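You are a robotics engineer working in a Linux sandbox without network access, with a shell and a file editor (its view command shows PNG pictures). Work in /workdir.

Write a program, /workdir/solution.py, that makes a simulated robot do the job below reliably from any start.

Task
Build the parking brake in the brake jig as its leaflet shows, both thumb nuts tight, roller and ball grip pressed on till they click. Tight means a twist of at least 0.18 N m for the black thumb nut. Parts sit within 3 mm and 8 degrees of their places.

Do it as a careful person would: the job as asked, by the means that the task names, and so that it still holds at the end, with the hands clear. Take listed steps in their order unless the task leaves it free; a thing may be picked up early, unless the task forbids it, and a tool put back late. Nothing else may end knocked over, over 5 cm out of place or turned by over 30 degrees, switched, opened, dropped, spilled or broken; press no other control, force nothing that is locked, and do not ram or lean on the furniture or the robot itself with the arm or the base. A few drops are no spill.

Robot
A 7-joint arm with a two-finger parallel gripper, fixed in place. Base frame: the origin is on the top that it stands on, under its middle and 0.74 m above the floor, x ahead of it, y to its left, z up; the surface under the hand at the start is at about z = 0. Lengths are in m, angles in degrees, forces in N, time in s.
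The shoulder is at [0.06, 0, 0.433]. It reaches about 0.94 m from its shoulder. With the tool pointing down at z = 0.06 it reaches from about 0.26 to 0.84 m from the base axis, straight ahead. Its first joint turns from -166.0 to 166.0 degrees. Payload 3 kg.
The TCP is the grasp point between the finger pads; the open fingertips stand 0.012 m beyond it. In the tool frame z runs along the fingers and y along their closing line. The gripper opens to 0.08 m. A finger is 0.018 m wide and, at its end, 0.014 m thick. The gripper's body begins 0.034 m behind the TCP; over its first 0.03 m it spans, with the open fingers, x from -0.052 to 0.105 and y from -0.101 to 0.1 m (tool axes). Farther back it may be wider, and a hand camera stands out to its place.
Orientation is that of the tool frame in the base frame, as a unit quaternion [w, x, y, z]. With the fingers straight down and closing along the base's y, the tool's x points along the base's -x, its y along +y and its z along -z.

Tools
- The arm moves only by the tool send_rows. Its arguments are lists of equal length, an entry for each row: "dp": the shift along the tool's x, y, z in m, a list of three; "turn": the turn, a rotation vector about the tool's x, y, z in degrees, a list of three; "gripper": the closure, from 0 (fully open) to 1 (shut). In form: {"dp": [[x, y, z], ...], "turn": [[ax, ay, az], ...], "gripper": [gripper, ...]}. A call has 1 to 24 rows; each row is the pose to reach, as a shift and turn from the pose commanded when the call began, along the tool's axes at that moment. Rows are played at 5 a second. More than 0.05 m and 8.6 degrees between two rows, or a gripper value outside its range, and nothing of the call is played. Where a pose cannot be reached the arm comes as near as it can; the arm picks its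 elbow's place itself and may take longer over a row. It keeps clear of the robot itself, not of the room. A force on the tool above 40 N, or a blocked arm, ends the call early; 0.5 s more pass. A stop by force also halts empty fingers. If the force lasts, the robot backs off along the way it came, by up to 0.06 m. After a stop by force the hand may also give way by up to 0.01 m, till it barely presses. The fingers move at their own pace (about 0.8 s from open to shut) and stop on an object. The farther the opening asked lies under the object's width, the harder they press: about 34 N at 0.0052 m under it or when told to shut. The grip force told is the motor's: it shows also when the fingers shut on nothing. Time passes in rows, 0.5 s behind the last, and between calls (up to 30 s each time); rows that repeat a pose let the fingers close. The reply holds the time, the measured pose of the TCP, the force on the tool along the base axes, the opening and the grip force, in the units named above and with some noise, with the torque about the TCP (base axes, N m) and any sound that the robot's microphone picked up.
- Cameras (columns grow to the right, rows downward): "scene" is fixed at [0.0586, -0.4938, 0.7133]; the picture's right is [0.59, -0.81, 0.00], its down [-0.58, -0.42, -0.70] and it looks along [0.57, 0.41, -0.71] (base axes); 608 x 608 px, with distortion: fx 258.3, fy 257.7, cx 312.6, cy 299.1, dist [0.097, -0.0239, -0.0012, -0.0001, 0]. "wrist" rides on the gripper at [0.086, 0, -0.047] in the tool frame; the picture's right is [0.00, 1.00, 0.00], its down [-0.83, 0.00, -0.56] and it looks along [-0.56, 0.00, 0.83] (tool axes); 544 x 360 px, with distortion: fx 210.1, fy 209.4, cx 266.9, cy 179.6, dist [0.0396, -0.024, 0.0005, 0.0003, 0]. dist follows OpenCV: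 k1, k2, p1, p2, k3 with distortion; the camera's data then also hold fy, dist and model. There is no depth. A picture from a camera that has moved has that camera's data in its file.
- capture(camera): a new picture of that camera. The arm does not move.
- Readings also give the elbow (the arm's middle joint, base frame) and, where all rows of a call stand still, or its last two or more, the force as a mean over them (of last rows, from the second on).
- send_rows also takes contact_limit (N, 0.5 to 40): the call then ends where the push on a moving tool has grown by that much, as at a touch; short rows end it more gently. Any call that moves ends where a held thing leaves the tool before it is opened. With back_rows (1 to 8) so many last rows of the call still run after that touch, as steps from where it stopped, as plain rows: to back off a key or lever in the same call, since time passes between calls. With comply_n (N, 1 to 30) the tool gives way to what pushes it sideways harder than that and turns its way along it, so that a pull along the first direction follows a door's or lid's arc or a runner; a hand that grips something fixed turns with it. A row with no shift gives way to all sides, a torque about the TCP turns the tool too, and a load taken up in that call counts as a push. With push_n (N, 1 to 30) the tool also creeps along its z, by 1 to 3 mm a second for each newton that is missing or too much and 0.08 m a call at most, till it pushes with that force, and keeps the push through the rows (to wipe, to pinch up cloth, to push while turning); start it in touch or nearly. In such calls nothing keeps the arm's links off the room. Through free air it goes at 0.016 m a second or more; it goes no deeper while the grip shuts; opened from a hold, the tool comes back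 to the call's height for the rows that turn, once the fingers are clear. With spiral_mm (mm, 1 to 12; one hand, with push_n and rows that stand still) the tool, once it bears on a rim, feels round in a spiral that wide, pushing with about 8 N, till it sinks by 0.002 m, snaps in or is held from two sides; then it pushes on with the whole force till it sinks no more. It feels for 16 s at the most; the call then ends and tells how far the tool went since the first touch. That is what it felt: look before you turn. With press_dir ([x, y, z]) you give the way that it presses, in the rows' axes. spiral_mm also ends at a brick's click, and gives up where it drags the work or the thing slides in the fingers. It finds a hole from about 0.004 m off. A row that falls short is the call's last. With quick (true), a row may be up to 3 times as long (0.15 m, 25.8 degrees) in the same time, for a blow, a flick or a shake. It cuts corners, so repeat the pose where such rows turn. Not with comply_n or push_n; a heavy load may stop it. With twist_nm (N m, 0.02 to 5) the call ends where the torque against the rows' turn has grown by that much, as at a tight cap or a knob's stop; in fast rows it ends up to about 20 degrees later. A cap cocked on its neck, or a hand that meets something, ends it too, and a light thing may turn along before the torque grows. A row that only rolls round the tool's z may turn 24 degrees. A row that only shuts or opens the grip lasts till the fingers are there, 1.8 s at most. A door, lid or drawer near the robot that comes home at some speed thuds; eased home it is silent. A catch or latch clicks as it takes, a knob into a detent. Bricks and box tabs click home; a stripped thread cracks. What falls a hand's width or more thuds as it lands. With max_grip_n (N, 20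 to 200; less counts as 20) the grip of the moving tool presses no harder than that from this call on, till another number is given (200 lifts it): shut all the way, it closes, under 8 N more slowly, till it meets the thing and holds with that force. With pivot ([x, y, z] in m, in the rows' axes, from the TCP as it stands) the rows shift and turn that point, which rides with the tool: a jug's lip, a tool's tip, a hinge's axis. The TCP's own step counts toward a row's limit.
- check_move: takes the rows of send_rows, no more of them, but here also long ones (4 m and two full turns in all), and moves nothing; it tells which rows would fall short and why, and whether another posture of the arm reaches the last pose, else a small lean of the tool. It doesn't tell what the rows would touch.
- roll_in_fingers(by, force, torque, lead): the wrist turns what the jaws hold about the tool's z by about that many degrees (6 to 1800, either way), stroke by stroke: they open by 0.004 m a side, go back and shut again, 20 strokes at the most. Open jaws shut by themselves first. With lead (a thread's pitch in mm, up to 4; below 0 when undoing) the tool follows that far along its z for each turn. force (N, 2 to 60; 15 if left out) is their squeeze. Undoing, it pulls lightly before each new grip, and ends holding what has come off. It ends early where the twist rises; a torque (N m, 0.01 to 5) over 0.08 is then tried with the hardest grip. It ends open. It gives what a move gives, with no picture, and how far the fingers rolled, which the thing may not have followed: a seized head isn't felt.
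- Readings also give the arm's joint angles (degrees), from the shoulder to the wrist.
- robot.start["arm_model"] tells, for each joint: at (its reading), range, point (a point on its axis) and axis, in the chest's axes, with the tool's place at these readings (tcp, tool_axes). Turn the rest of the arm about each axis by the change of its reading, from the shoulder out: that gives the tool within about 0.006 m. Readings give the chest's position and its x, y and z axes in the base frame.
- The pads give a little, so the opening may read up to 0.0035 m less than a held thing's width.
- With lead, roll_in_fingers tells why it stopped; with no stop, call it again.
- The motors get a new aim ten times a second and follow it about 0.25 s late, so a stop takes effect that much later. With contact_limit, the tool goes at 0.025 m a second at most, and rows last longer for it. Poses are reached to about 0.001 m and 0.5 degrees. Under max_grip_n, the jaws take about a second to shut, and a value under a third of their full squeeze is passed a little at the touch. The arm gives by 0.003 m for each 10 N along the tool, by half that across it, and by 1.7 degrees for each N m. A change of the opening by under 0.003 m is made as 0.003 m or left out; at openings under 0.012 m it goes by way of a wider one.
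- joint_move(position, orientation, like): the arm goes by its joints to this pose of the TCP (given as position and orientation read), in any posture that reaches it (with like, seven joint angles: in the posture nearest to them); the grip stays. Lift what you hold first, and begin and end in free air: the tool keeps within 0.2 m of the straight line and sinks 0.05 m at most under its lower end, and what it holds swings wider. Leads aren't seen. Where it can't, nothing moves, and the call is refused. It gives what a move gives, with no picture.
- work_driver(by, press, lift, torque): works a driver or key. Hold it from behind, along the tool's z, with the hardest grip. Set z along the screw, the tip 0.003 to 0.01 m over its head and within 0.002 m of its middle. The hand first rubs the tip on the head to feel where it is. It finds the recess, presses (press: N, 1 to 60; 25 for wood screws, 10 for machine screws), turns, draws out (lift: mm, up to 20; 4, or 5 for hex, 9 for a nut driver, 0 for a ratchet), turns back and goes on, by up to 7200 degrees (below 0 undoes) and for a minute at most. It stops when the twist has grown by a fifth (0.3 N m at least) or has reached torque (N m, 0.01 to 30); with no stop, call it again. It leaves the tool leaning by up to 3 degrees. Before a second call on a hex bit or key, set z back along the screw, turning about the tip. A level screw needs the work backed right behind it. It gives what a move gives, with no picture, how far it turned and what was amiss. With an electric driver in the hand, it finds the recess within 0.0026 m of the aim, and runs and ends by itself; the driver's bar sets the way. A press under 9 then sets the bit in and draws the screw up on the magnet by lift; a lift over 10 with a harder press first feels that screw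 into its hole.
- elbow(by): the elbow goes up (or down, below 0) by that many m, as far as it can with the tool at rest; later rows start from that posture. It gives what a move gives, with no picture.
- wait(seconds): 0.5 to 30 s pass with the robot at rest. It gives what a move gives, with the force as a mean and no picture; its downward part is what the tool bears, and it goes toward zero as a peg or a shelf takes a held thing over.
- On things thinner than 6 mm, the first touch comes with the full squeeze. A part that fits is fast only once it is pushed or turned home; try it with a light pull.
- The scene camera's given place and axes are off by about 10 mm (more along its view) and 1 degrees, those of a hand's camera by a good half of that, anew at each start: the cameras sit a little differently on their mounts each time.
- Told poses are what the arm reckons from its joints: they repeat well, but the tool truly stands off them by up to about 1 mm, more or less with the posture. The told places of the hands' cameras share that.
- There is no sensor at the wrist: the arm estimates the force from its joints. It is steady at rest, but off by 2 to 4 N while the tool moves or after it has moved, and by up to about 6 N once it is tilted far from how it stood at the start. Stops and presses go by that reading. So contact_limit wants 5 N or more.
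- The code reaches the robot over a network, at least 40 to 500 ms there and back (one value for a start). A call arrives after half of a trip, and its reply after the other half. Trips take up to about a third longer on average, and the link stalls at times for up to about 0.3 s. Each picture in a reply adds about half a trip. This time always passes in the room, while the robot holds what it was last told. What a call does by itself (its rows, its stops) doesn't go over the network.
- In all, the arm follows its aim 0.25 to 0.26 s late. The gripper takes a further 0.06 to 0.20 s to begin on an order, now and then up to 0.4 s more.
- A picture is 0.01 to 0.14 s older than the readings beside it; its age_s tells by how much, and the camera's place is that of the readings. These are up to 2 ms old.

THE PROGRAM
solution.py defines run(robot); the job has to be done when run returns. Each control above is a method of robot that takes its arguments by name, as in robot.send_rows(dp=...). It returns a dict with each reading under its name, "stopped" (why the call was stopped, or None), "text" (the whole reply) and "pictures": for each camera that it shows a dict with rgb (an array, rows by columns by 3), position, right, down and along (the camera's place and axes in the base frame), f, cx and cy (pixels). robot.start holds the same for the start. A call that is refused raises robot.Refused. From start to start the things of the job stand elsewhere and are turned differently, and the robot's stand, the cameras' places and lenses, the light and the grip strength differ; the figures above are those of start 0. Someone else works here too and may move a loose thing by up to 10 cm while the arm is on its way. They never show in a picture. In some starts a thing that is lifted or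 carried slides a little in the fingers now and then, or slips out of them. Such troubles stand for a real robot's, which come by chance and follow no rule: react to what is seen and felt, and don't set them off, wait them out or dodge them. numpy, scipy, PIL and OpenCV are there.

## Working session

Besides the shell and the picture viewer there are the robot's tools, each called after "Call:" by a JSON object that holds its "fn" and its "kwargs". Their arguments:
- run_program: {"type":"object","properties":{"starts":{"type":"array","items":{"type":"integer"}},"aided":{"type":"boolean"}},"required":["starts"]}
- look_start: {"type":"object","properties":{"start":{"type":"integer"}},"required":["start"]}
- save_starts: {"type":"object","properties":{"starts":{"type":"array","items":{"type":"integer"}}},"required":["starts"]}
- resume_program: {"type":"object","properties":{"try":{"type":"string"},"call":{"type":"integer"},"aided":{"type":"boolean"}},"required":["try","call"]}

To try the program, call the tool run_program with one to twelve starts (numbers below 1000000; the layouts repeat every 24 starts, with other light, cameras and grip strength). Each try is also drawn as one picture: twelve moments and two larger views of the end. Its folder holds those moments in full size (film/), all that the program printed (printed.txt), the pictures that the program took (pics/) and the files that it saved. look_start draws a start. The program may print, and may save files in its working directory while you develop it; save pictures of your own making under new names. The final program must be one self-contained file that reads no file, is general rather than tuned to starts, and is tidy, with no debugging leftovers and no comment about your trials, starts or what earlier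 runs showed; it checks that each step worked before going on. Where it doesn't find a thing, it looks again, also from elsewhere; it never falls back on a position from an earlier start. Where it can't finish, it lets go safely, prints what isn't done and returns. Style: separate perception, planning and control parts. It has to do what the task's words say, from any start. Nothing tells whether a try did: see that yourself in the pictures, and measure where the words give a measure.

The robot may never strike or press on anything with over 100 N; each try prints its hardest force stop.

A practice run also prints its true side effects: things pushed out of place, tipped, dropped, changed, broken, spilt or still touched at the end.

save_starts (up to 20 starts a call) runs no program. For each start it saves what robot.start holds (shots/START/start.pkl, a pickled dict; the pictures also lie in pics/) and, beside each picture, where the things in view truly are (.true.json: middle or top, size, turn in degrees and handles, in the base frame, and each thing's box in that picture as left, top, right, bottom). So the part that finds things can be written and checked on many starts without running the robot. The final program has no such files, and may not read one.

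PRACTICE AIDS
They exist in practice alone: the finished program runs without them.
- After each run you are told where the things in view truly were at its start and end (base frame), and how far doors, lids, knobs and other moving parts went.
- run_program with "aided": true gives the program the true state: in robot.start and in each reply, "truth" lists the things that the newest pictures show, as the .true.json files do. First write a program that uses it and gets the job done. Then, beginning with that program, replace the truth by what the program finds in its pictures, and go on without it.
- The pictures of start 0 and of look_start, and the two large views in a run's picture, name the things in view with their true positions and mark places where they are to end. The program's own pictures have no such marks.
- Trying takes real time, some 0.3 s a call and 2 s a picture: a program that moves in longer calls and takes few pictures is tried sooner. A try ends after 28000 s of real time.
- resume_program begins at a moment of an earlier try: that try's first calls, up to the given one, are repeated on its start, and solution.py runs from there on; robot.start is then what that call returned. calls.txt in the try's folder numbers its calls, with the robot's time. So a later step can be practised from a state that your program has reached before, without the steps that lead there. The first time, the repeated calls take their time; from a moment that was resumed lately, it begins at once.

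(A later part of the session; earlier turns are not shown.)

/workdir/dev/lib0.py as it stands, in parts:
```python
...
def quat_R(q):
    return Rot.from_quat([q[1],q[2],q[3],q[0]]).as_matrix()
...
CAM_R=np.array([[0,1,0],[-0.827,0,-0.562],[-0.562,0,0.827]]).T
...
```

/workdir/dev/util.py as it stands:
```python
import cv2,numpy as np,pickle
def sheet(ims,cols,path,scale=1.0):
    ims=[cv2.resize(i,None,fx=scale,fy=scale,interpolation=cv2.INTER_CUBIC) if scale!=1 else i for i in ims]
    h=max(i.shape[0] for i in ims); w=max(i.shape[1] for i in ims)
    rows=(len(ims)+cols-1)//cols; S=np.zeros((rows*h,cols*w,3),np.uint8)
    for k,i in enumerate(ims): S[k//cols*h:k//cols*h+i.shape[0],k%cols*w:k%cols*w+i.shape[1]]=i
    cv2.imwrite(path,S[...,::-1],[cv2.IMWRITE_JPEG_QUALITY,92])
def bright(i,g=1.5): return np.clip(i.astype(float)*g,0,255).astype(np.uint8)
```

Call:
{"fn": "run_program", "kwargs": {"starts": [8]}}

```text
start 8: the program ran to its end; ended at 50 s after 40 calls; force stops 0; side effects: none; picture: runs/007_start8/film.png
truly, at the start (base frame, m): studded brake mount middle [0.482, 0.299, 0.025], turned -145.0 degrees; flanged bronze bush middle [0.35, 0.215, 0.007], turned -137.0 degrees; white nylon collar middle [0.67, -0.054, 0.024], turned 12.0 degrees; flanged bronze bush middle [0.318, 0.01, 0.007], turned -59.0 degrees; white nylon collar middle [0.658, 0.0, 0.024], turned 12.0 degrees; long blue brake lever middle [0.249, 0.326, 0.012], turned -164.0 degrees; silver shoe arm middle [0.358, 0.084, 0.036], turned 50.0 degrees; orange toggle link middle [0.768, -0.036, 0.022], turned 12.0 degrees; grey brake cover middle [0.753, 0.033, 0.021], turned 12.0 degrees; black thumb nut middle [0.48, 0.134, 0.022], turned 7.0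 degrees; black thumb nut middle [0.579, 0.263, 0.008], turned 15.0 degrees; red ball grip middle [0.836, 0.103, 0.017], turned 163.0 degrees; fluted shoe roller middle [0.411, 0.153, 0.025], turned 172.0 degrees; first brake kitting board middle [0.245, 0.145, 0.012], turned 0.0 degrees; second brake kitting board middle [0.72, 0.046, 0.012], turned 12.0 degrees; brake leaflet middle [0.446, 0.496, 0.133], turned -5.0 degrees
truly, at the end (base frame, m): studded brake mount middle [0.482, 0.299, 0.025], turned -145.0 degrees; flanged bronze bush middle [0.35, 0.215, 0.007], turned -137.0 degrees; white nylon collar middle [0.67, -0.054, 0.024], turned 12.0 degrees; flanged bronze bush middle [0.318, 0.01, 0.007], turned -59.0 degrees; white nylon collar middle [0.658, 0.0, 0.024], turned 12.0 degrees; long blue brake lever middle [0.249, 0.326, 0.012], turned -164.0 degrees; silver shoe arm middle [0.358, 0.084, 0.036], turned 50.0 degrees; orange toggle link middle [0.768, -0.036, 0.022], turned 12.0 degrees; grey brake cover middle [0.753, 0.033, 0.021], turned 12.0 degrees; black thumb nut middle [0.48, 0.134, 0.022], turned 7.0 degrees; black thumb nut middle [0.579, 0.263, 0.008], turned 15.0 degrees; red ball grip middle [0.836, 0.103, 0.017], turned 163.0 degrees; fluted shoe roller middle [0.411, 0.153, 0.025], turned 172.0 degrees; first brake kitting board middle [0.245, 0.145, 0.012], turned 0.0 degrees; second brake kitting board middle [0.72, 0.046, 0.012], turned 12.0 degrees; brake leaflet middle [0.446, 0.496, 0.133], turned -5.0 degrees
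[0.2238 0.4907 0.5495] [ 0.2496 -0.6106 -0.7516]
2.7 [0.3142, 0.2688, 0.4497] [13.5, -37.6, 29.3, 146.8, 18.7, 68.2, 98.2]
7.0 [0.3146, 0.2684, 0.4494] [76.9, -36.9, -27.0, 147.1, -17.1, 67.5, 39.2]
11.1 [0.3148, 0.2681, 0.4492] [108.7, -55.1, -50.6, 144.5, -39.7, 80.5, -30.6]
15.4 [0.3144, 0.2684, 0.4497] [120.7, -68.5, -55.2, 142.9, -49.8, 91.5, -111.1]
time: 15.4
position: [0.3144, 0.2684, 0.4497]
orientation: [-0.001, 0.981, 0.192, -0.001]
force: [-2.1, 0.4, 0.5]
moment: [-0.04, -0.23, 0.05]
finger_gap: 0.08
gripper_force: 0.1
joint angles: [120.7, -68.5, -55.2, 142.9, -49.8, 91.5, -111.1]
elbow: [0.26, -0.2029, 0.592]
chest position: [-0.0001, -0.0001, 0.433]
chest axes: [[1.0, 0.0, 0.0], [0.0, 1.0, 0.0], [0.0, 0.0, 1.0]]
32.5 [0.45, 0.1498, 0.1603] [37.4, 14.6, -13.5, 151.8, 13.9, 14.2, 11.0]
0 0.08 0.1
0.5 0.04 0.0
0.75 0.02 0.1
0.9 0.0081 0.0
1.0 0.0 21.9
{'stopped': None, 'text': "would fall short: row 4 (row 4: the arm would meet the robot's body; short by 0.023 m and 0.0 degrees; no clear posture reaches the last pose from here)", 'would fall short': "row 4 (row 4: the arm would meet the robot's body; short by 0.023 m and 0.0 degrees; no clear posture reaches the last pose from here)", 'pictures': {}}
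{'stopped': None, 'text': 'every row is in reach', 'every row is in reach': '', 'pictures': {}}
{'stopped': None, 'text': 'would fall short: row 1 (row 1: the arm is stretched; short by 0.1 m and 0.0 degrees; no clear posture reaches the last pose from here)', 'would fall short': 'row 1 (row 1: the arm is stretched; short by 0.1 m and 0.0 degrees; no clear posture reaches the last pose from here)', 'pictures': {}}
```

```bash
cd /workdir; python3 - <<'E'
import sys; sys.path.insert(0,'dev')
from util import *
L=pickle.load(open('runs/007_start8/log.pkl','rb'))
sheet([bright(L[i]['pic']['rgb'][:400,60:560],1.9) for i in (0,1,2,3,5,6)],3,'dev/v/a.jpg',1.2)
sheet([bright(L[i]['pic']['rgb'][230:360,70:470],2.6) for i in (7,8,9,11)],2,'dev/v/b.jpg',2.3)
E
```

```text
(no output)
```

View /workdir/dev/v/a.jpg

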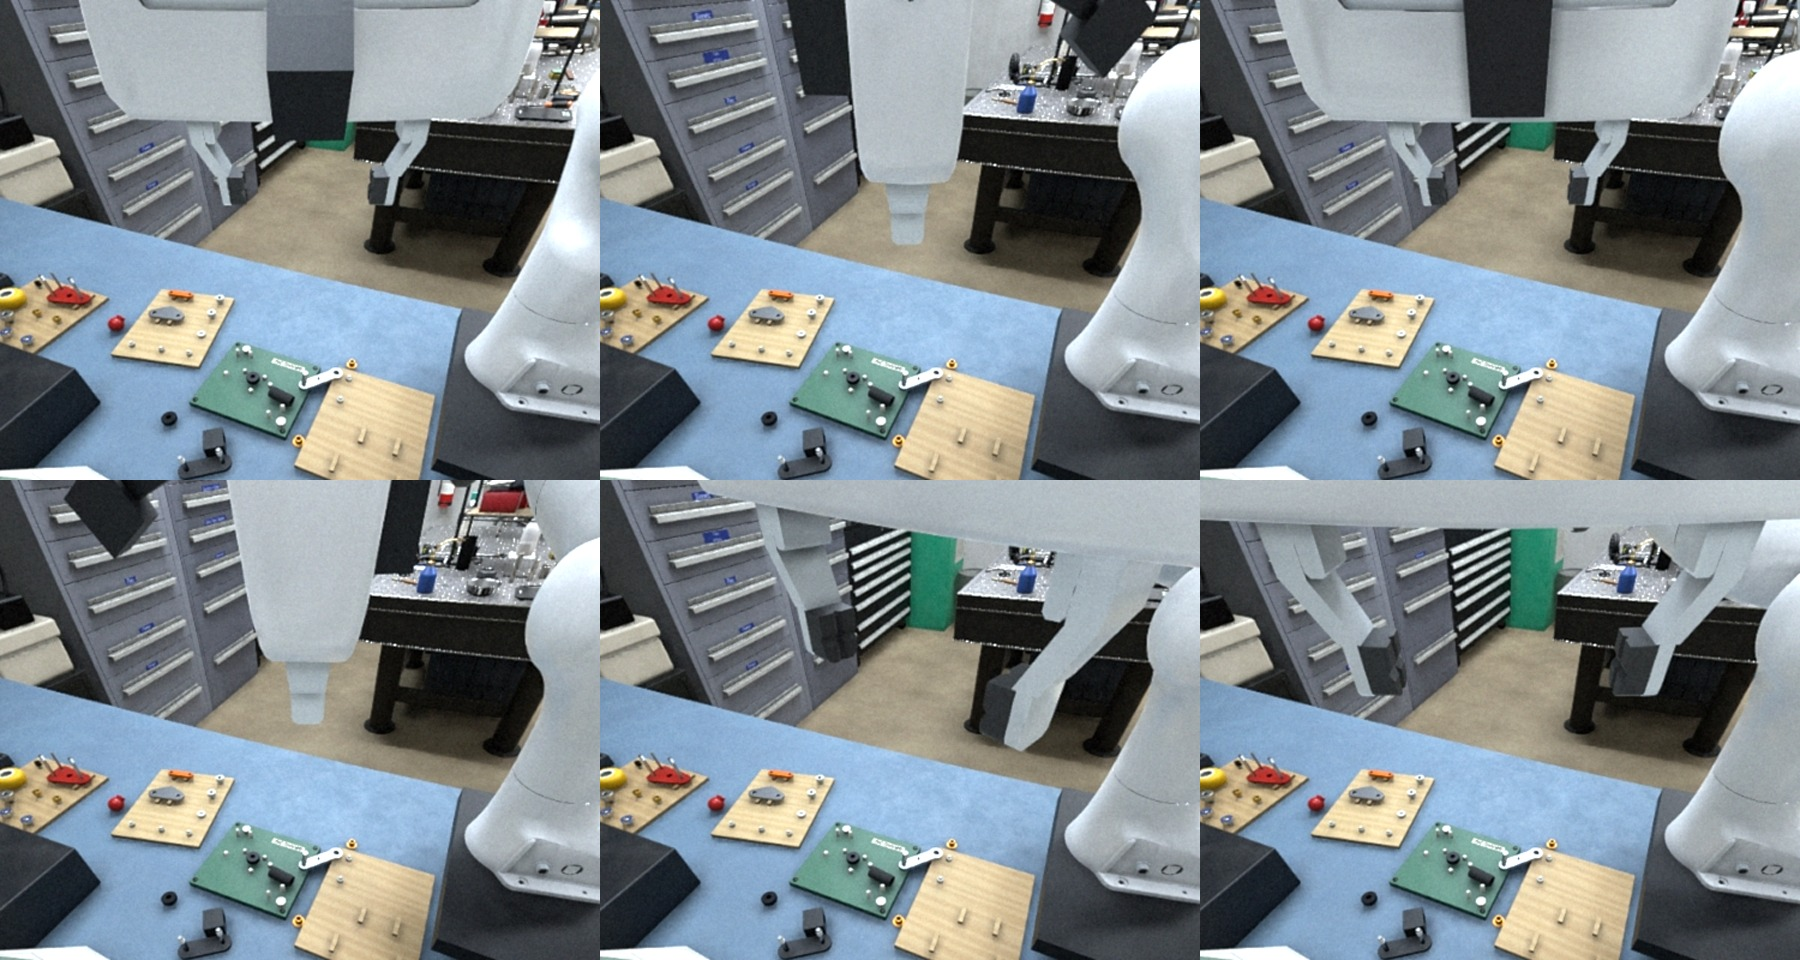

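View /workdir/dev/v/b.jpg

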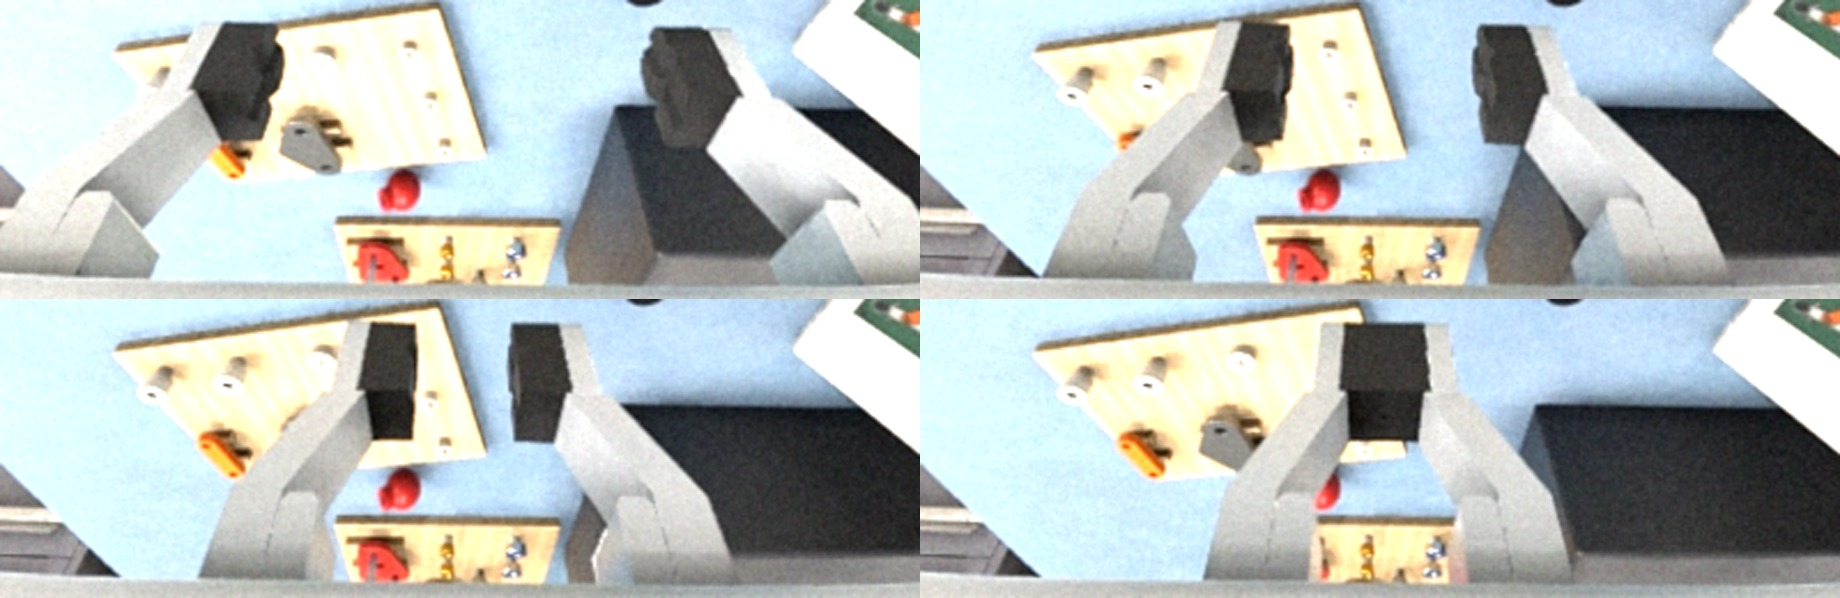

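```bash
cd /workdir
python3 - <<'E'
import sys; sys.path.insert(0,'dev')
from util import *; from lib0 import *
def ray(p,u,v):
    K=np.array([[p['f'],0,p['cx']],[0,p['fy'],p['cy']],[0,0,1]])
    x=cv2.undistortPoints(np.array([[[u,v]]],float),K,np.array(p['dist']))[0,0]
    return np.array(p['position']),x[0]*p['right']+x[1]*p['down']+p['along']
L=pickle.load(open('runs/007_start8/log.pkl','rb'))
def tool(l,u,v,ax,val):
    o,d=ray(l['pic'],u,v); R=quat_R(l['quat']); o=R.T@(o-l['pos']); d=R.T@d
    s=val*np.sign(o[ax]); return np.round(1000*(o+d*(s-o[ax])/d[ax]),1)
f=lambda x,y,k:((x-600*(k%3))/1.2+60,(y-480*(k//3))/1.2)
for n,x,y,val in (('tip',907,243,.05),('camlow',1108,77,.015),('camout',1160,20,.015),('camin',1058,28,.015),('blk',805,95,.015),('blk2',848,95,.015),('palmL',865,183,.095),('palmR',950,183,.095),('palmL up',850,20,.102),('palmR up',968,20,.102)):
    print(n,tool(L[1],*f(x,y,1),1,val))
for n,x,y,val in (('tipL',1430,205,.009),('tipR',1585,205,.009),('palm',1325,120,.018),('palm',1690,117,.018),('palm',1298,90,.02),('palm',1280,0,.025),('blk',1470,117,.05),('blk',1545,117,.05),('fing',1388,125,.01),('fing',1392,150,.01),('fing',1416,182,.009)):
    print(n,tool(L[2],*f(x,y,2),0,val))
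for n,x,y,val in (('cam',268,72,.115),('cam',354,72,.115),('camlow',275,140,.097),('camlow',348,140,.097)):
    print(n,tool(L[0],*f(x,y,0),0,val))
for i in range(0,24,3):
    d=pickle.load(open(f'shots/{i}/start.pkl','rb')); m=d['arm_model']; p=d['pictures']['wrist']
    R=np.array(m['tool_axes']).T; t=np.array(m['tcp'])+d['chest position']
    print(i,np.round(1000*R.T@(p['position']-np.array(d['position'])),1),np.round(R.T@p['along'],4),np.round(R.T@p['right'],4),p['f'],p['cx'],p['cy'],p['dist'][:2],d['chest position'], np.round(m['point'][0],3))
L=pickle.load(open('runs/006_start6/log.pkl','rb'))
def tri(obs):
    A=np.zeros((3,3));b=np.zeros(3)
    for i,x,y in obs:
        k={1:0,5:1,6:2,10:3}[i]; u=(x-832*(k%2)+.5)/2.6-.5+110; v=(y-728*(k//2)+.5)/2.6-.5+40
        o,d=ray(L[i]['pic'],u,v); d/=np.linalg.norm(d); M=np.eye(3)-np.outer(d,d); A+=M; b+=M@o
    return np.round(1000*np.linalg.solve(A,b),1)
for n,o in dict(c1=[(1,116,111),(5,920,131),(10,1077,803)],c2=[(1,635,117),(5,1485,133),(10,1510,1042)],c3=[(1,109,696),(5,1042,540),(10,958,1148)],
 p1=[(1,365,326),(5,1206,344),(6,406,1072),(10,1223,1080)],p2=[(1,324,382),(5,1171,383),(6,346,1067),(10,1176,1094)],p3=[(1,446,414),(5,1272,403),(6,379,1147),(10,1245,1135)],p4=[(1,322,517),(5,1178,464),(6,251,1113),(10,1135,1146)],p5=[(1,384,617),(5,1225,513),(6,220,1175),(10,1147,1186)],
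 s1=[(1,585,155),(5,1419,201),(6,613,1143),(10,1454,1069)],s2=[(1,158,599),(5,1066,508),(6,99,1043),(10,1008,1143)],g1=[(1,507,172),(5,1335,238),(6,573,1122),(10,1387,1071)],g2=[(1,578,234),(5,1398,292),(6,548,1175),(10,1399,1116)],g3=[(1,184,558),(6,147,1063),(10,1040,1150)],g4=[(1,198,650),(5,1103,539),(6,100,1105),(10,1033,1180)],
 sc=[(1,138,134),(5,950,162),(6,468,759),(10,1094,843)],l1=[(1,160,193),(5,991,222),(6,439,861),(10,1102,910)],l2=[(1,196,404),(5,1066,388),(6,234,940),(10,1066,1058)]).items(): print(n,tri(o))
E
```

```text
tip [ 2.3 50.  11. ]
camlow [101.3  15.  -55.6]
camout [115.1  15.  -74.6]
camin [ 70.6  15.  -73.2]
blk [-50.8  15.  -49.7]
blk2 [-28.7  15.  -50.1]
palmL [-15.2  95.  -40.7]
palmR [ 18.6  95.  -40.7]
palmL up [-14.9 102.  -85.3]
palmR up [ 17.9 102.  -85.3]
tipL [ -9.  -48.8   7.9]
tipR [-9.  54.3  8. ]
palm [-18.  -94.7 -39.3]
palm [-18.   98.5 -40.2]
palm [ -20.  -102.   -51.7]
palm [-25.  -93.2 -82.1]
blk [-50.  -14.9 -50.4]
blk [-50.   19.3 -50.3]
fing [-10.  -64.3 -35.8]
fing [-10.  -65.3 -23.8]
fing [ -9.  -55.2  -6.2]
cam [115.    9.6 -77.1]
cam [115.  -13.9 -77.1]
camlow [ 97.   10.1 -55.9]
camlow [ 97.  -16.  -55.9]
0 [ 86.2   0.1 -47.7] [-5.624e-01 -5.000e-04  8.268e-01] [-4.e-04  1.e+00  3.e-04] 210.1 266.9 179.6 [ 0.0396 -0.024 ] [0.0, -0.0002, 0.433] [0.06 0.   0.  ]
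3 [ 85.4   0.1 -47.6] [-0.5619 -0.0009  0.8274] [1.0e-04 1.0e+00 1.2e-03] 210.1 266.9 179.6 [ 0.0396 -0.024 ] [-0.0001, 0.0001, 0.433] [0.06 0.   0.  ]
6 [ 85.7   0.1 -47.8] [-0.5632  0.0013  0.8263] [ 1.0e-04  1.0e+00 -1.5e-03] 210.1 266.9 179.6 [ 0.0396 -0.024 ] [0.0001, -0.0001, 0.4331] [0.06 0.   0.  ]
9 [ 85.1  -0.1 -47.5] [-0.5629 -0.0017  0.8265] [-1.9e-03  1.0e+00  7.0e-04] 210.1 266.9 179.6 [ 0.0396 -0.024 ] [0.0001, 0.0, 0.433] [0.06 0.   0.  ]
12 [ 85.2   0.1 -47.6] [-5.624e-01  2.000e-04  8.268e-01] [-5.e-04  1.e+00 -6.e-04] 210.1 266.9 179.6 [ 0.0396 -0.024 ] [-0.0, 0.0001, 0.4329] [0.06 0.   0.  ]
15 [ 85.8   0.6 -47.6] [-5.623e-01 -3.000e-04  8.269e-01] [-5.e-04  1.e+00  0.e+00] 210.1 266.9 179.6 [ 0.0396 -0.024 ] [0.0001, -0.0001, 0.4329] [0.06 0.   0.  ]
18 [ 85.8  -0.4 -47.5] [-0.5617 -0.0009  0.8275] [-6.e-04  1.e+00  7.e-04] 210.1 266.9 179.6 [ 0.0396 -0.024 ] [0.0002, -0.0001, 0.4331] [0.06 0.   0.  ]
21 [ 85.5  -0.4 -47.9] [-0.5629  0.0013  0.8267] [ 3.0e-04  1.0e+00 -1.4e-03] 210.1 266.9 179.6 [ 0.0396 -0.024 ] [0.0001, 0.0001, 0.433] [0.06 0.   0.  ]
c1 [319.9 191.7  17.1]
c2 [321.3 365.6  16.8]
c3 [519.7 188.4  11.9]
p1 [394.8 276.6  22.5]
p2 [412.9 263.1  22.9]
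p3 [423.6 303.4  22.2]
p4 [457.6 262.6  22.7]
p5 [491.4 282.9  21.1]
s1 [339.3 346.8  26.6]
s2 [482.7 210.2  25. ]
g1 [348.1 320.2  34.6]
g2 [366.9 342.8  33.6]
g3 [466.6 222.7  35.4]
g4 [494.6 226.9  33.6]
sc [329.9 199.3  17.2]
l1 [348.5 210.9  22.7]
l2 [423.4 214.5  11.3]
```

```bash
cd /workdir; python3 - <<'E'
import sys; sys.path.insert(0,'dev')
from util import *; from lib0 import *
def fk(m,q):
    R=np.eye(3); t=np.zeros(3)
    for a,p,d in zip(np.array(m['axis']),np.array(m['point']),np.radians(np.array(q)-m['at'])):
        r=Rot.from_rotvec(a/np.linalg.norm(a)*d).as_matrix(); t=t+R@(p-r@p); R=R@r
    return R@np.array(m['tcp'])+t+[0,0,.433], R@np.array(m['tool_axes']).T
for run,s in (('006_start6',6),('007_start8',8)):
  L=pickle.load(open(f'runs/{run}/log.pkl','rb')); m=pickle.load(open(f'shots/{s}/start.pkl','rb'))['arm_model']
  for l in (L[::4]+L[12:15] if s==6 else L[7:]):
    p=l['pic']; R=quat_R(l['quat']); Rc=np.c_[p['right'],p['down'],p['along']]
    t,Rf=fk(m,l['q'])
    print(np.round(1000*R.T@(p['position']-np.array(l['pos'])),1),np.round(Rot.from_matrix(CAM_R.T@R.T@Rc).as_rotvec(degrees=True),2),p['age_s'],'fk',np.round(1000*(t-l['pos']),1),np.round(Rot.from_matrix(Rf.T@R).as_rotvec(degrees=True),2),l['pos'], p['position'])
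E
```

```text
[ 85.7   0.4 -47.8] [-0.04  0.05 -0.09] 0.016 fk [-0.3  0.1 -0.1] [-0.09 -0.12  0.02] [0.449, 0.2901, 0.2573] [0.405  0.2899 0.345 ]
[ 86.2   0.3 -47.7] [-0.    0.12  0.02] 0.025 fk [-0.4  0.4 -0. ] [0.03 0.03 0.12] [0.3865, 0.3217, 0.1491] [0.3438 0.3963 0.1972]
[ 85.8  -0.4 -47.6] [ 0.   -0.09 -0.04] 0.044 fk [0.4 0.2 0.6] [-0.09 -0.07  0.01] [0.3663, 0.3575, 0.1311] [0.3767 0.3401 0.2271]
[ 85.7   0.3 -47.6] [-0.1   0.09  0.06] 0.027 fk [-0.2 -0.4 -0.1] [-0.05  0.   -0.  ] [0.2442, 0.0866, 0.1027] [0.1588 0.0858 0.1508]
[ 85.7   0.2 -47.8] [-0.09  0.07 -0.02] 0.036 fk [0.7 0.2 0.6] [ 0.04  0.05 -0.05] [0.2847, 0.4546, 0.0905] [0.2002 0.4412 0.1385]
[ 84.9   0.4 -47.7] [-0.12  0.04  0.04] 0.046 fk [0.3 0.1 0.3] [-0.    0.04 -0.12] [0.1136, 0.3608, 0.1027] [0.038  0.3228 0.1509]
[ 85.7   0.4 -47.9] [0.01 0.2  0.  ] 0.019 fk [-0.5 -0.3 -0.1] [-0.01 -0.09  0.12] [0.4518, 0.2376, 0.0896] [0.3734 0.2719 0.1377]
[ 85.8   0.2 -47.8] [-0.04  0.12 -0.01] 0.023 fk [-0.4 -0.2 -0.2] [-0.01 -0.07  0.04] [0.4074, 0.4086, 0.0772] [0.322  0.4159 0.1252]
[ 85.7   0.1 -47.4] [-0.12  0.06  0.02] 0.024 fk [-1.   0.4 -0.2] [-0.02 -0.03  0.06] [0.4641, 0.4556, 0.085] [0.3791 0.4647 0.1328]
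[ 85.8   0.6 -47.6] [-0.02  0.06  0.  ] 0.021 fk [0.2 0.6 0.1] [-0.   -0.01 -0.03] [0.3586, 0.3041, 0.0939] [0.274  0.3172 0.1419]
[ 85.9   0.2 -48. ] [-0.01  0.11  0.09] 0.031 fk [-0.4  0.  -0. ] [-0.01 -0.    0.05] [0.5527, 0.2552, 0.0933] [0.4762 0.2939 0.1417]
[ 85.7   0.2 -47.5] [0.02 0.1  0.16] 0.03 fk [-0.6  0.5 -0.2] [ 0.06 -0.1  -0.09] [0.6544, 0.1994, 0.0916] [0.5851 0.2496 0.1393]
[ 86.    0.6 -47.8] [ 0.03 -0.02  0.03] 0.038 fk [-0.5  1.   0.1] [-0.11 -0.1  -0.  ] [0.6531, 0.2677, 0.0898] [0.5789 0.311  0.1377]
[ 85.7   0.3 -47.6] [-0.1   0.09  0.06] 0.027 fk [-0.2 -0.4 -0.1] [-0.05  0.   -0.  ] [0.2442, 0.0866, 0.1027] [0.1588 0.0858 0.1508]
[ 85.5   0.4 -47.6] [-0.11  0.08  0.09] 0.016 fk [ 0.2 -0.2  0. ] [ 0.02  0.03 -0.16] [0.2442, 0.0866, 0.1026] [0.159  0.085  0.1507]
[ 85.5   0.4 -47.6] [-0.11  0.07  0.1 ] 0.025 fk [ 0.2 -0.2  0. ] [ 0.02  0.03 -0.16] [0.2442, 0.0866, 0.1026] [0.159  0.085  0.1507]
[ 85.8   0.2 -47.7] [-0.11 -0.01 -0.06] 0.037 fk [ 0.3 -0.3  0.3] [ 0.    0.03 -0.07] [0.4499, 0.1499, 0.1603] [0.3639 0.15   0.2077]
[ 85.8   0.2 -47.7] [-0.11 -0.01 -0.06] 0.033 fk [ 0.3 -0.3  0.3] [ 0.    0.03 -0.07] [0.4499, 0.1499, 0.1603] [0.3639 0.15   0.2077]
[ 85.8   0.2 -47.8] [-0.11 -0.02 -0.06] 0.044 fk [-0.1 -0.5 -0.3] [-0.06 -0.05 -0.07] [0.4499, 0.1499, 0.1602] [0.3639 0.15   0.2077]
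[ 85.8   0.1 -47.8] [-0.11 -0.02 -0.05] 0.044 fk [-0.1 -0.5 -0.3] [-0.06 -0.05 -0.07] [0.4499, 0.1499, 0.1602] [0.3639 0.1499 0.2077]
[ 85.8   0.1 -47.7] [-0.11 -0.02 -0.05] 0.021 fk [-0.1 -0.5 -0.3] [-0.06 -0.05 -0.07] [0.4499, 0.1499, 0.1602] [0.3639 0.1499 0.2076]
```

```bash
cd /workdir; mkdir -p src; cat > src/a_geometry.py <<'E'
"""Builds the parking brake in the brake jig, as its leaflet shows.

Lengths are in metres (shapes are written in millimetres), angles in degrees, and poses are 4 x 4 matrices.
The file has these parts: geometry, shapes, perception, planning, control and the job itself.
"""
import itertools

import cv2
import numpy as np
from scipy.ndimage import map_coordinates
from scipy.spatial import ConvexHull
from scipy.spatial.transform import Rotation

MM = 1e-3
EX, EY, EZ = np.eye(3)


class Trouble(Exception):
    """A step did not go as planned."""


# ======================================================================================================================
# Geometry
# ======================================================================================================================

def unit(v):
    v = np.asarray(v, float)
    return v / np.maximum(np.linalg.norm(v, axis=-1, keepdims=True), 1e-12)


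def turn(axis, degrees):
    return Rotation.from_rotvec(np.radians(degrees) * unit(axis)).as_matrix()


def turn_vector(rotation):
    return Rotation.from_matrix(rotation).as_rotvec(degrees=True)


def angle_between(a, b):
    return np.degrees(np.arccos(np.clip(np.dot(unit(a), unit(b)), -1, 1)))


def align(a, b):
    """The smallest rotation that takes direction a to direction b."""
    axis = np.cross(a, b)
    if np.linalg.norm(axis) < 1e-9:
        axis = np.cross(a, EX if abs(unit(a)[0]) < 0.9 else EY)
    return turn(axis, angle_between(a, b))


def pose(position=(0, 0, 0), rotation=np.eye(3)):
    result = np.eye(4)
    result[:3, :3], result[:3, 3] = rotation, position
    return result


def flat_pose(x, y, z, yaw=0.0):
    return pose((x, y, z), turn(EZ, yaw))


def yaw_of(frame):
    return np.degrees(np.arctan2(frame[1, 0], frame[0, 0]))


def inverse(frame):
    return pose(-frame[:3, :3].T @ frame[:3, 3], frame[:3, :3].T)


def apply(frame, points):
    return np.asarray(points) @ frame[:3, :3].T + frame[:3, 3]


def shifted(frame, by):
    return pose(frame[:3, 3] + by, frame[:3, :3])


def nudged(frame, step, centre):
    """The frame after a shift step[:3] and a turn step[3:] (radians) about centre."""
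    rotation = Rotation.from_rotvec(step[3:]).as_matrix()
    return pose(centre + step[:3] + rotation @ (frame[:3, 3] - centre), rotation @ frame[:3, :3])


def blend(a, b, share):
    rotation = Rotation.from_rotvec(turn_vector(b[:3, :3] @ a[:3, :3].T) * share, degrees=True).as_matrix()
    return pose(a[:3, 3] + share * (b[:3, 3] - a[:3, 3]), rotation @ a[:3, :3])


def apart(a, b):
    """Distance and angle between two poses."""
    return np.linalg.norm(a[:3, 3] - b[:3, 3]), np.linalg.norm(turn_vector(b[:3, :3] @ a[:3, :3].T))


class Solid:
    """A convex solid, the hull of some points (mm). A bore only lends its rims to the outline of its body."""

    def __init__(self, points, material, bore=False):
        hull = ConvexHull(np.asarray(points, float) * MM)
        self.material, self.bore = material, bore
        self.corners = hull.points[hull.vertices]
        self.planes = np.unique(np.round(hull.equations, 7), axis=0)
        self.triangles = hull.points[hull.simplices]
        self.centre = (self.corners.min(0) + self.corners.max(0)) / 2
        self.radius = np.linalg.norm(self.corners - self.centre, axis=1).max()
        face, side = np.nonzero(hull.neighbors > np.arange(len(hull.neighbors))[:, None])
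        normals = np.stack([hull.equations[face, :3], hull.equations[hull.neighbors[face, side], :3]], 1)
        ends = np.stack([self.triangles[face, (side + 1) % 3], self.triangles[face, (side + 2) % 3]], 1)
        bent = np.sum(normals[:, 0] * normals[:, 1], 1) < 0.99999
        self.edge_ends, self.edge_normals = ends[bent], normals[bent]

    def distance(self, points):
        """Negative inside; outside, never more than the true distance."""
        return (points @ self.planes[:, :3].T + self.planes[:, 3]).max(1)

    def blocks(self, points, eye):
        """Which of the points this solid hides from the eye."""
        rays = eye - points
        share = np.clip(np.sum((self.centre - points) * rays, 1) / np.sum(rays * rays, 1), 0, 1)
        near = np.linalg.norm(points + share[:, None] * rays - self.centre, axis=1) < self.radius
        hidden = np.zeros(len(points), bool)
        if near.any():
            outside = points[near] @ self.planes[:, :3].T + self.planes[:, 3] + 0.1 * MM
            rate = rays[near] @ self.planes[:, :3].T
            cross = -outside / np.where(np.abs(rate) < 1e-12, 1e-12, rate)
            enter = np.where(rate < 0, cross, 0).max(1)
            hidden[near] = np.maximum(enter, 0) < np.where(rate >= 0, cross, 1).min(1)
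        return hidden

    def surface(self, spacing):
        """Points all over the solid, about spacing apart."""
        points = [self.corners]
        for a, b, c in self.triangles:
            steps = int(np.ceil(max(np.linalg.norm(b - a), np.linalg.norm(c - a), np.linalg.norm(c - b)) / spacing))
            i, j = np.triu_indices(steps + 1)
            points.append(a + np.outer(i, b - a) / steps + np.outer(j - i, c - a) / steps)
        points = np.vstack(points)
        return points[np.unique(np.floor(points / spacing), axis=0, return_index=True)[1]]


def ring(x, y, z, radius):
    sides = 1 if radius == 0 else 16 if radius < 2.5 else 24 if radius < 7 else 36
    angles = np.arange(sides) * 2 * np.pi / sides
    radius *= 1 + (np.pi / sides) ** 2 / 3
    return np.c_[x + radius * np.cos(angles), y + radius * np.sin(angles), np.full(sides, z)]


def slab(discs, bottom, top, material):
    """An upright plate whose outline is the hull of discs (x, y, radius)."""
    return Solid(np.vstack([ring(x, y, z, radius) for x, y, radius in discs for z in (bottom, top)]), material)


def pin(x, y, radius, bottom, top, material, taper=0.0, tip=0.0):
    """An upright cylinder whose radius shrinks by taper over the last tip of its length."""
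    rings = [(bottom, radius), (top - tip, radius), (top, radius - taper)]
    return Solid(np.vstack([ring(x, y, z, r) for z, r in rings]), material)


def bore(x, y, radius, bottom, top):
    return Solid(np.vstack([ring(x, y, z, radius) for z in (bottom, top)]), None, bore=True)


def box(xs, ys, zs, material=None):
    return Solid(list(itertools.product(xs, ys, zs)), material)


def sphere(z, radius, material):
    angles = np.radians(np.arange(-84, 85, 12))
    rings = [ring(0, 0, z + radius * np.sin(a), radius * np.cos(a) * 1.002) for a in angles]
    return Solid(np.vstack(rings), material)


class Body:
    """A rigid thing made of solids, with samples of its edges (for sight) and of its surface (for clearance)."""

    def __init__(self, solids, edge_step=1.2 * MM, surface_step=3 * MM):
        self.solids = [solid for solid in solids if not solid.bore]
        self.corners = np.vstack([solid.corners for solid in self.solids])
        self.centre = (self.corners.min(0) + self.corners.max(0)) / 2
        self.radius = np.linalg.norm(self.corners - self.centre, axis=1).max()
        self.surface = np.vstack([solid.surface(surface_step) for solid in self.solids])
        samples = [self._edge_samples(solid, edge_step) for solid in solids]
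        self.edge_points, self.edge_tangents, self.edge_normals, self.edge_lengths = map(np.concatenate, zip(*samples))
        self.edge_solid = np.concatenate([np.full(len(s[0]), k) for k, s in enumerate(samples)])
        self.edge_is_rim = np.array([solid.bore for solid in solids])[self.edge_solid]
        self.edge_material = np.array([solid.material or '' for solid in solids])[self.edge_solid]
        self.edge_is_sharp = np.sum(self.edge_normals[:, 0] * self.edge_normals[:, 1], 1) < 0.65

    def _edge_samples(self, solid, step):
        along = solid.edge_ends[:, 1] - solid.edge_ends[:, 0]
        lengths = np.linalg.norm(along, axis=1)
        counts = np.maximum(1, np.round(lengths / step)).astype(int)
        edge = np.repeat(np.arange(len(counts)), counts)
        share = (np.concatenate([np.arange(n) for n in counts]) + 0.5) / counts[edge]
        points, normals = solid.edge_ends[edge, 0] + share[:, None] * along[edge], solid.edge_normals[edge]
        keep = np.ones(len(points), bool)
        if solid.bore:
            keep = np.abs(normals[:, :, 2]).max(1) > 0.99
        else:
            lean = 0.05 * MM * unit(normals[:, 0] - normals[:, 1])
            for other in self.solids:
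                if other is not solid:
                    covered = [other.distance(points + sign * lean) < 0 for sign in (1, -1)]
                    keep &= ~(covered[0] | covered[1]) if other.material == solid.material else ~(
                        covered[0] & covered[1])
        return points[keep], unit(along)[edge][keep], normals[keep], (lengths / counts)[edge][keep]

    def distance(self, points):
        return np.min([solid.distance(points) for solid in self.solids], axis=0)

    def blocks(self, points, eye):
        return np.any([solid.blocks(points, eye) for solid in self.solids], axis=0)

    def outline(self, eye):
        """Indices of the edge samples that show from the eye, and which of them lie on a solid's contour."""
        facing = np.einsum('nij,nj->ni', self.edge_normals, eye - self.edge_points) > 0
        contour = facing[:, 0] != facing[:, 1]
        cap_shows = np.any(facing & (np.abs(self.edge_normals[:, :, 2]) > 0.99), axis=1)
        shows = np.where(self.edge_is_rim, cap_shows, contour | (facing.all(1) & self.edge_is_sharp))
        index = np.flatnonzero(shows)
        index = index[~self.blocks(self.edge_points[index], eye)]
        return index, (contour & ~self.edge_is_rim)[index]
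E
cat > dev/fit0.py <<'E'
"""dev: plain edge fit used for measuring shapes"""
import sys,pickle; sys.path[:0]=['/workdir/src','/workdir/dev']
from a_geometry import *
from util import *
class View:
    def __init__(s,p,X=np.eye(4)):
        s.rgb=p['rgb']; s.img=cv2.GaussianBlur(p['rgb'].astype(np.float32),(0,0),0.5)
        s.told=pose(p['position'],Rotation.from_matrix(np.c_[p['right'],p['down'],p['along']]).as_matrix()); s.pose=s.told@X
        s.f=np.array([p['f'],p['fy']]); s.c=np.array([p['cx'],p['cy']]); s.dist=np.array(p['dist'])
    def project(s,P):
        c=apply(inverse(s.pose),P); z=np.maximum(c[:,2],1e-3); x,y=c[:,0]/z,c[:,1]/z; r2=np.minimum(x*x+y*y,3.0); k1,k2,p1,p2,k3=s.dist
        k=1+r2*(k1+r2*(k2+r2*k3))
        return np.c_[x*k+2*p1*x*y+p2*(r2+2*x*x),y*k+p1*(r2+2*y*y)+2*p2*x*y]*s.f+s.c, c[:,2]
def measure(v,body,T,sig,occ=()):
    eye=v.pose[:3,3]; idx,con=body.outline(apply(inverse(T),eye))
    P=apply(T,body.edge_points[idx]); Tn=body.edge_tangents[idx]@T[:3,:3].T
    uv,z=v.project(P); ok=(z>0.02)&(uv[:,0]>6)&(uv[:,0]<v.rgb.shape[1]-7)&(uv[:,1]>6)&(uv[:,1]<v.rgb.shape[0]-7)
    if v.rgb.shape[0]==360: ok&=~((uv[:,1]>250)&(np.abs(uv[:,0]-267)>65))&(uv[:,1]<345)
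    for b,Tb in occ: ok&=~b.blocks(apply(inverse(Tb),P),apply(inverse(Tb),eye))
    idx,con,P,Tn,uv=idx[ok],con[ok],P[ok],Tn[ok],uv[ok]
    if not len(idx): return None
    J=np.stack([(v.project(P+1e-5*e)[0]-uv)/1e-5 for e in np.eye(3)],2)
    t=np.einsum('nij,nj->ni',J,Tn); ln=np.linalg.norm(t,axis=1)*body.edge_lengths[idx]; t=unit(t); n=np.c_[t[:,1],-t[:,0]]
    s=np.arange(-3*sig-1.5,3*sig+1.51,0.25)
    prof=0
    for a in (-0.8,0,0.8):
        q=uv[:,None]+s[None,:,None]*n[:,None]+a*t[:,None]
        prof=prof+np.stack([map_coordinates(v.img[...,c],[q[...,1],q[...,0]],order=1,mode='nearest') for c in range(3)],2)/3
    g=np.linalg.norm(prof[:,4:]-prof[:,:-4],axis=2); s=s[2:-2]
    pk=(g[:,1:-1]>=g[:,2:])&(g[:,1:-1]>g[:,:-2]); sc=pk*np.sqrt(g[:,1:-1])*np.exp(-s[1:-1]**2/2/sig**2)
    k=sc.argmax(1)+1; gk=g[np.arange(len(k)),k]; d=s[k]
    w=g**2*np.exp(-(s[None]-d[:,None])**2/2/0.6**2); d=(w*s).sum(1)/(w.sum(1)+1e-9)
    w=ln*gk**2/(gk**2+12**2)*(sc.max(1)>0)/(1+(d/(0.7*sig))**2)
    return dict(idx=idx,P=P,A=np.einsum('ni,nij->nj',n,J),d=d,w=w,uv=uv,n=n,ln=ln,g=gk)
def skewJ(m,c): return np.c_[m['A'],np.cross(m['P']-c,m['A'])]
def refine(body,T,views,prior=(.01,.01,.01,.3,.3,.3),sigs=(4,3,2,2,1.5,1,1,1),occ=()):
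    acc=np.zeros(6); L=np.diag(1/np.array(prior)**2)
    for sig in sigs:
        c=apply(T,body.centre); H=L.copy(); b=-L@acc
        for v in views:
            m=measure(v,body,T,sig,occ)
            if m is None: continue
            J=skewJ(m,c); H+=J.T@(J*m['w'][:,None]); b+=J.T@(m['w']*m['d'])
        st=np.linalg.solve(H,b); acc+=st; T=nudged(T,st,c)
    return T
def draw(v,items,scale=4,margin=8,gain=1.5,crop=None):
    U=[]
    for body,T in items:
        idx,_=body.outline(apply(inverse(T),v.pose[:3,3])); U.append(v.project(apply(T,body.edge_points[idx]))[0])
    U=np.vstack(U); x0,y0=np.maximum(U.min(0)-margin,0).astype(int); x1,y1=(U.max(0)+margin).astype(int)
    if crop: x0,y0,x1,y1=crop
    im=cv2.resize(bright(v.rgb[y0:y1,x0:x1],gain),None,fx=scale,fy=scale,interpolation=cv2.INTER_CUBIC)
    for u in U:
        x,y=np.round((u-[x0,y0]+.5)*scale-.5).astype(int); im[max(y,0):max(y+1,0),max(x,0):max(x+1,0)]=(255,0,255); im[max(y,0):max(y+2,0),max(x,0):max(x+2,0)]=(255,255,0)
    return im
def fit_dims(make,dims,T,views,free,prior=(.01,.01,.01,.3,.3,.3),sigs=(2,1.5,1,1,1),dsig=1.5):
    """make(dims)->list of solids; dims dict in mm"""
    from scipy.spatial import cKDTree
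    d0=dict(dims); dims=dict(dims); acc=np.zeros(6)
    for sig in sigs:
        so=make(dims); body=Body(so,surface_step=.05); D=[]
        for k in free:
            s2=make({**dims,k:dims[k]+0.02}); disp=np.zeros_like(body.edge_points)
            for j,(a,b) in enumerate(zip(so,s2)):
                sel=body.edge_solid==j
                if not sel.any() or (a.corners.shape==b.corners.shape and np.allclose(a.corners,b.corners,atol=1e-9)): continue
                N=body.edge_normals[sel]; P=body.edge_points[sel]; off=np.zeros((len(P),2))
                for f in (0,1):
                    pl=b.planes[(N[:,f]@b.planes[:,:3].T).argmax(1)]; off[:,f]=-((P*pl[:,:3]).sum(1)+pl[:,3])
                    pl=a.planes[(N[:,f]@a.planes[:,:3].T).argmax(1)]; off[:,f]+=((P*pl[:,:3]).sum(1)+pl[:,3])
                disp[sel]=np.einsum('nij,nj->ni',np.linalg.pinv(N),off)/0.02
            D.append(disp@T[:3,:3].T)
        n=6+len(free); L=np.diag(np.r_[1/np.array(prior)**2,np.full(len(free),1/dsig**2)]); H=L.copy(); b=-L@np.r_[acc,[dims[k]-d0[k] for k in free]]; c=T[:3,3]; E=[]
        for v in views:
            m=measure(v,body,T,sig)
            if m is None: continue
            J=np.c_[skewJ(m,c),np.stack([(m['A']*x[m['idx']]).sum(1) for x in D],1)]; H+=J.T@(J*m['w'][:,None]); b+=J.T@(m['w']*m['d']); E.append(np.median(np.abs(m['d'])))
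        st=np.linalg.solve(H,b); acc+=st[:6]; T=nudged(T,st[:6],c)
        for k,x in zip(free,st[6:]): dims[k]+=x
    print({k:round(float(dims[k]),2) for k in free},'med',np.round(E,2))
    return dims,T,Body(make(dims),surface_step=.05)
def calibrate(items,views,X,sigs=(5,4,3,2,2,1.5,1,1),sv=(1e-5,1e-5),verbose=False):
    """items: [body,T,prior,viewidx]; returns X, updates poses"""
    nI=len(items); n=6+6*nI+6*len(views); acc=np.zeros(n)
    L=np.diag(1/np.r_[[.006]*3,[.012]*3,np.concatenate([i[2] for i in items]),np.tile([sv[0]]*3+[sv[1]]*3,len(views))]**2)
    for sig in sigs:
        H=L.copy(); b=-L@acc
        for k,v in enumerate(views):
            o=6+6*nI+6*k; v.pose=nudged(v.told@X,acc[o:o+6],(v.told@X)[:3,3])
            for j,it in enumerate(items):
                if k not in it[3]: continue
                m=measure(v,it[0],it[1],sig)
                if m is None: continue
                J=np.zeros((len(m['d']),n)); Jc=-skewJ(m,v.pose[:3,3]); R=v.pose[:3,:3]
                J[:,:3]=Jc[:,:3]@R; J[:,3:6]=Jc[:,3:]@R; J[:,6+6*j:12+6*j]=skewJ(m,it[1][:3,3]); J[:,o:o+6]=Jc
                H+=J.T@(J*m['w'][:,None]); b+=J.T@(m['w']*m['d'])
        st=np.linalg.solve(H,b); acc+=st; X=X@nudged(np.eye(4),st[:6],np.zeros(3))
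        for j,it in enumerate(items): it[1]=nudged(it[1],st[6+6*j:12+6*j],it[1][:3,3])
    for k,v in enumerate(views):
        o=6+6*nI+6*k; v.pose=nudged(v.told@X,acc[o:o+6],(v.told@X)[:3,3])
        if verbose: print(k,np.round(acc[o:o+3]*1000,2),np.round(np.degrees(acc[o+3:o+6]),3))
    return X
def show(T): return f"{np.round(T[:3,3]*1000,2)} rv {np.round(turn_vector(T[:3,:3]),2)}"
E
cat > dev/m1.py <<'E'
from fit0 import *
L=pickle.load(open('/workdir/runs/006_start6/log.pkl','rb')); V=[View(l['pic']) for l in L]
def jig(d):
    s=[box((-d['w'],d['w']),(-d['h'],d['h']),(0,14),'green')]
    for i in range(5): s.append(pin(d[f'px{i}'],d[f'py{i}'],d['pr'],14,d['pz'],'white',d['pt'],d['pl']))
    for i in range(4): s.append(pin(d[f'gx{i}'],d[f'gy{i}'],d['gr'],14,d['gz'],'white',d['gt'],d['gl']))
    for i in range(2): s.append(pin(d[f'sx{i}'],d[f'sy{i}'],d['sr'],14,d['sz'],'white'))
    s.append(box((d['lx0'],d['lx1']),(d['ly0'],d['ly1']),(13.9,14.2),'white'))
    for a in (-1,1):
        for b in (-1,1): s.append(pin(a*d['cx'],b*d['cy'],d['cr'],14,d['cz'],'black',d['ct'],1.2))
    return s
d=dict(w=100,h=87.5,pr=4.5,pz=23,pt=1.5,pl=3,gr=3.7,gz=35,gt=1.5,gl=3,sr=8,sz=26,lx0=-72,lx1=1,ly0=-72,ly1=-59,cx=92,cy=79.5,cr=5,cz=15.5,ct=2)
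for i,(x,y) in enumerate([(-25.7,-0.4),(-7.6,-13.9),(3.1,26.4),(37.1,-14.4),(70.9,5.9)]): d[f'px{i}'],d[f'py{i}']=x,y
for i,(x,y) in enumerate([(-72.4,43.2),(-53.6,65.8),(46.1,-54.3),(74.1,-50.1)]): d[f'gx{i}'],d[f'gy{i}']=x,y
for i,(x,y) in enumerate([(-81.2,69.8),(62.2,-66.8)]): d[f'sx{i}'],d[f'sy{i}']=x,y
T=flat_pose(.4205,.277,0,-0.7); X=np.eye(4); flat=(.01,.01,.001,.002,.002,.1)
for it in range(4):
    B=Body(jig(d),surface_step=.05); I=[[B,T,flat,range(11)]]
    X=calibrate(I,V[:11],X,sigs=(6,5,4,3,2,2) if it==0 else (2,1.5,1),sv=(.0004,.001),verbose=it==3); T=I[0][1]; print('X',show(X),'T',show(T))
    d,T,B=fit_dims(jig,d,T,V[:11],list(d),flat,sigs=(2.5,2,1.5) if it==0 else (1.5,1))
pickle.dump((d,T,X),open('/workdir/dev/jig.pkl','wb'))
sheet([draw(V[i],[(B,T)],3) for i in (1,6)],2,'/workdir/dev/v/a.jpg')
E
cd dev; time python3 m1.py | tail -15
```

```text
X [4.63 1.68 0.14] rv [-0.23  0.03 -0.36] T [422.33 282.52   1.61] rv [-0.02  0.21  0.01]
{'w': 100.13, 'h': 88.47, 'pr': 3.83, 'pz': 23.19, 'pt': 0.15, 'pl': 0.71, 'gr': 3.8, 'gz': 34.23, 'gt': 1.32, 'gl': 3.57, 'sr': 8.2, 'sz': 25.36, 'lx0': -71.7, 'lx1': 0.36, 'ly0': -72.55, 'ly1': -59.81, 'cx': 91.08, 'cy': 79.55, 'cr': 5.01, 'cz': 15.84, 'ct': 0.28, 'px0': -26.54, 'py0': -2.18, 'px1': -7.81, 'py1': -15.41, 'px2': 2.37, 'py2': 24.5, 'px3': 36.92, 'py3': -15.45, 'px4': 68.97, 'py4': 4.52, 'gx0': -73.5, 'gy0': 42.06, 'gx1': -55.29, 'gy1': 63.72, 'gx2': 45.32, 'gy2': -55.87, 'gx3': 72.44, 'gy3': -51.14, 'sx0': -82.72, 'sy0': 68.23, 'sx1': 61.77, 'sy1': -67.06} med [0.41 0.24 0.7  0.74 0.73 0.26 0.42 0.66 0.51 0.24 0.25]
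0 [0.3  0.03 0.67] [-0.019  0.012  0.005]
1 [-0.05  0.17 -0.39] [-0.025 -0.    -0.018]
2 [-0.36 -0.42 -0.06] [-0.009  0.031 -0.019]
3 [ 0.76  0.17 -0.26] [-0.007  0.034  0.061]
4 [-0.34  0.47  1.82] [ 0.063 -0.108  0.047]
5 [ 0.68  0.09 -0.16] [-0.026 -0.058 -0.016]
6 [-0.45 -0.71 -0.81] [-0.036  0.009 -0.02 ]
7 [-0.06  0.48  0.03] [0.009 0.005 0.014]
8 [ 0.11  0.78 -0.92] [0.072 0.037 0.008]
9 [-0.63 -0.93  0.16] [-0.059  0.084 -0.061]
10 [ 0.05 -0.13 -0.06] [-0.045 -0.057  0.002]
X [5.91 1.48 0.49] rv [-0.22 -0.11 -0.27] T [421.85 283.34   1.53] rv [-0.11  0.24 -0.13]
{'w': 100.09, 'h': 88.5, 'pr': 3.81, 'pz': 23.11, 'pt': 0.18, 'pl': 0.75, 'gr': 3.89, 'gz': 34.15, 'gt': 1.34, 'gl': 3.43, 'sr': 8.2, 'sz': 25.37, 'lx0': -71.79, 'lx1': 0.17, 'ly0': -72.6, 'ly1': -59.97, 'cx': 91.09, 'cy': 79.63, 'cr': 5.01, 'cz': 15.31, 'ct': 0.07, 'px0': -26.7, 'py0': -2.2, 'px1': -7.85, 'py1': -15.42, 'px2': 2.2, 'py2': 24.52, 'px3': 36.91, 'py3': -15.57, 'px4': 68.96, 'py4': 4.43, 'gx0': -73.68, 'gy0': 41.96, 'gx1': -55.46, 'gy1': 63.61, 'gx2': 45.24, 'gy2': -55.79, 'gx3': 72.38, 'gy3': -51.11, 'sx0': -82.81, 'sy0': 68.07, 'sx1': 61.69, 'sy1': -67.12} med [0.39 0.24 0.8  0.53 0.76 0.24 0.29 0.66 0.59 0.24 0.24]
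real	0m15.176s
user	0m24.719s
sys	0m0.376s
```

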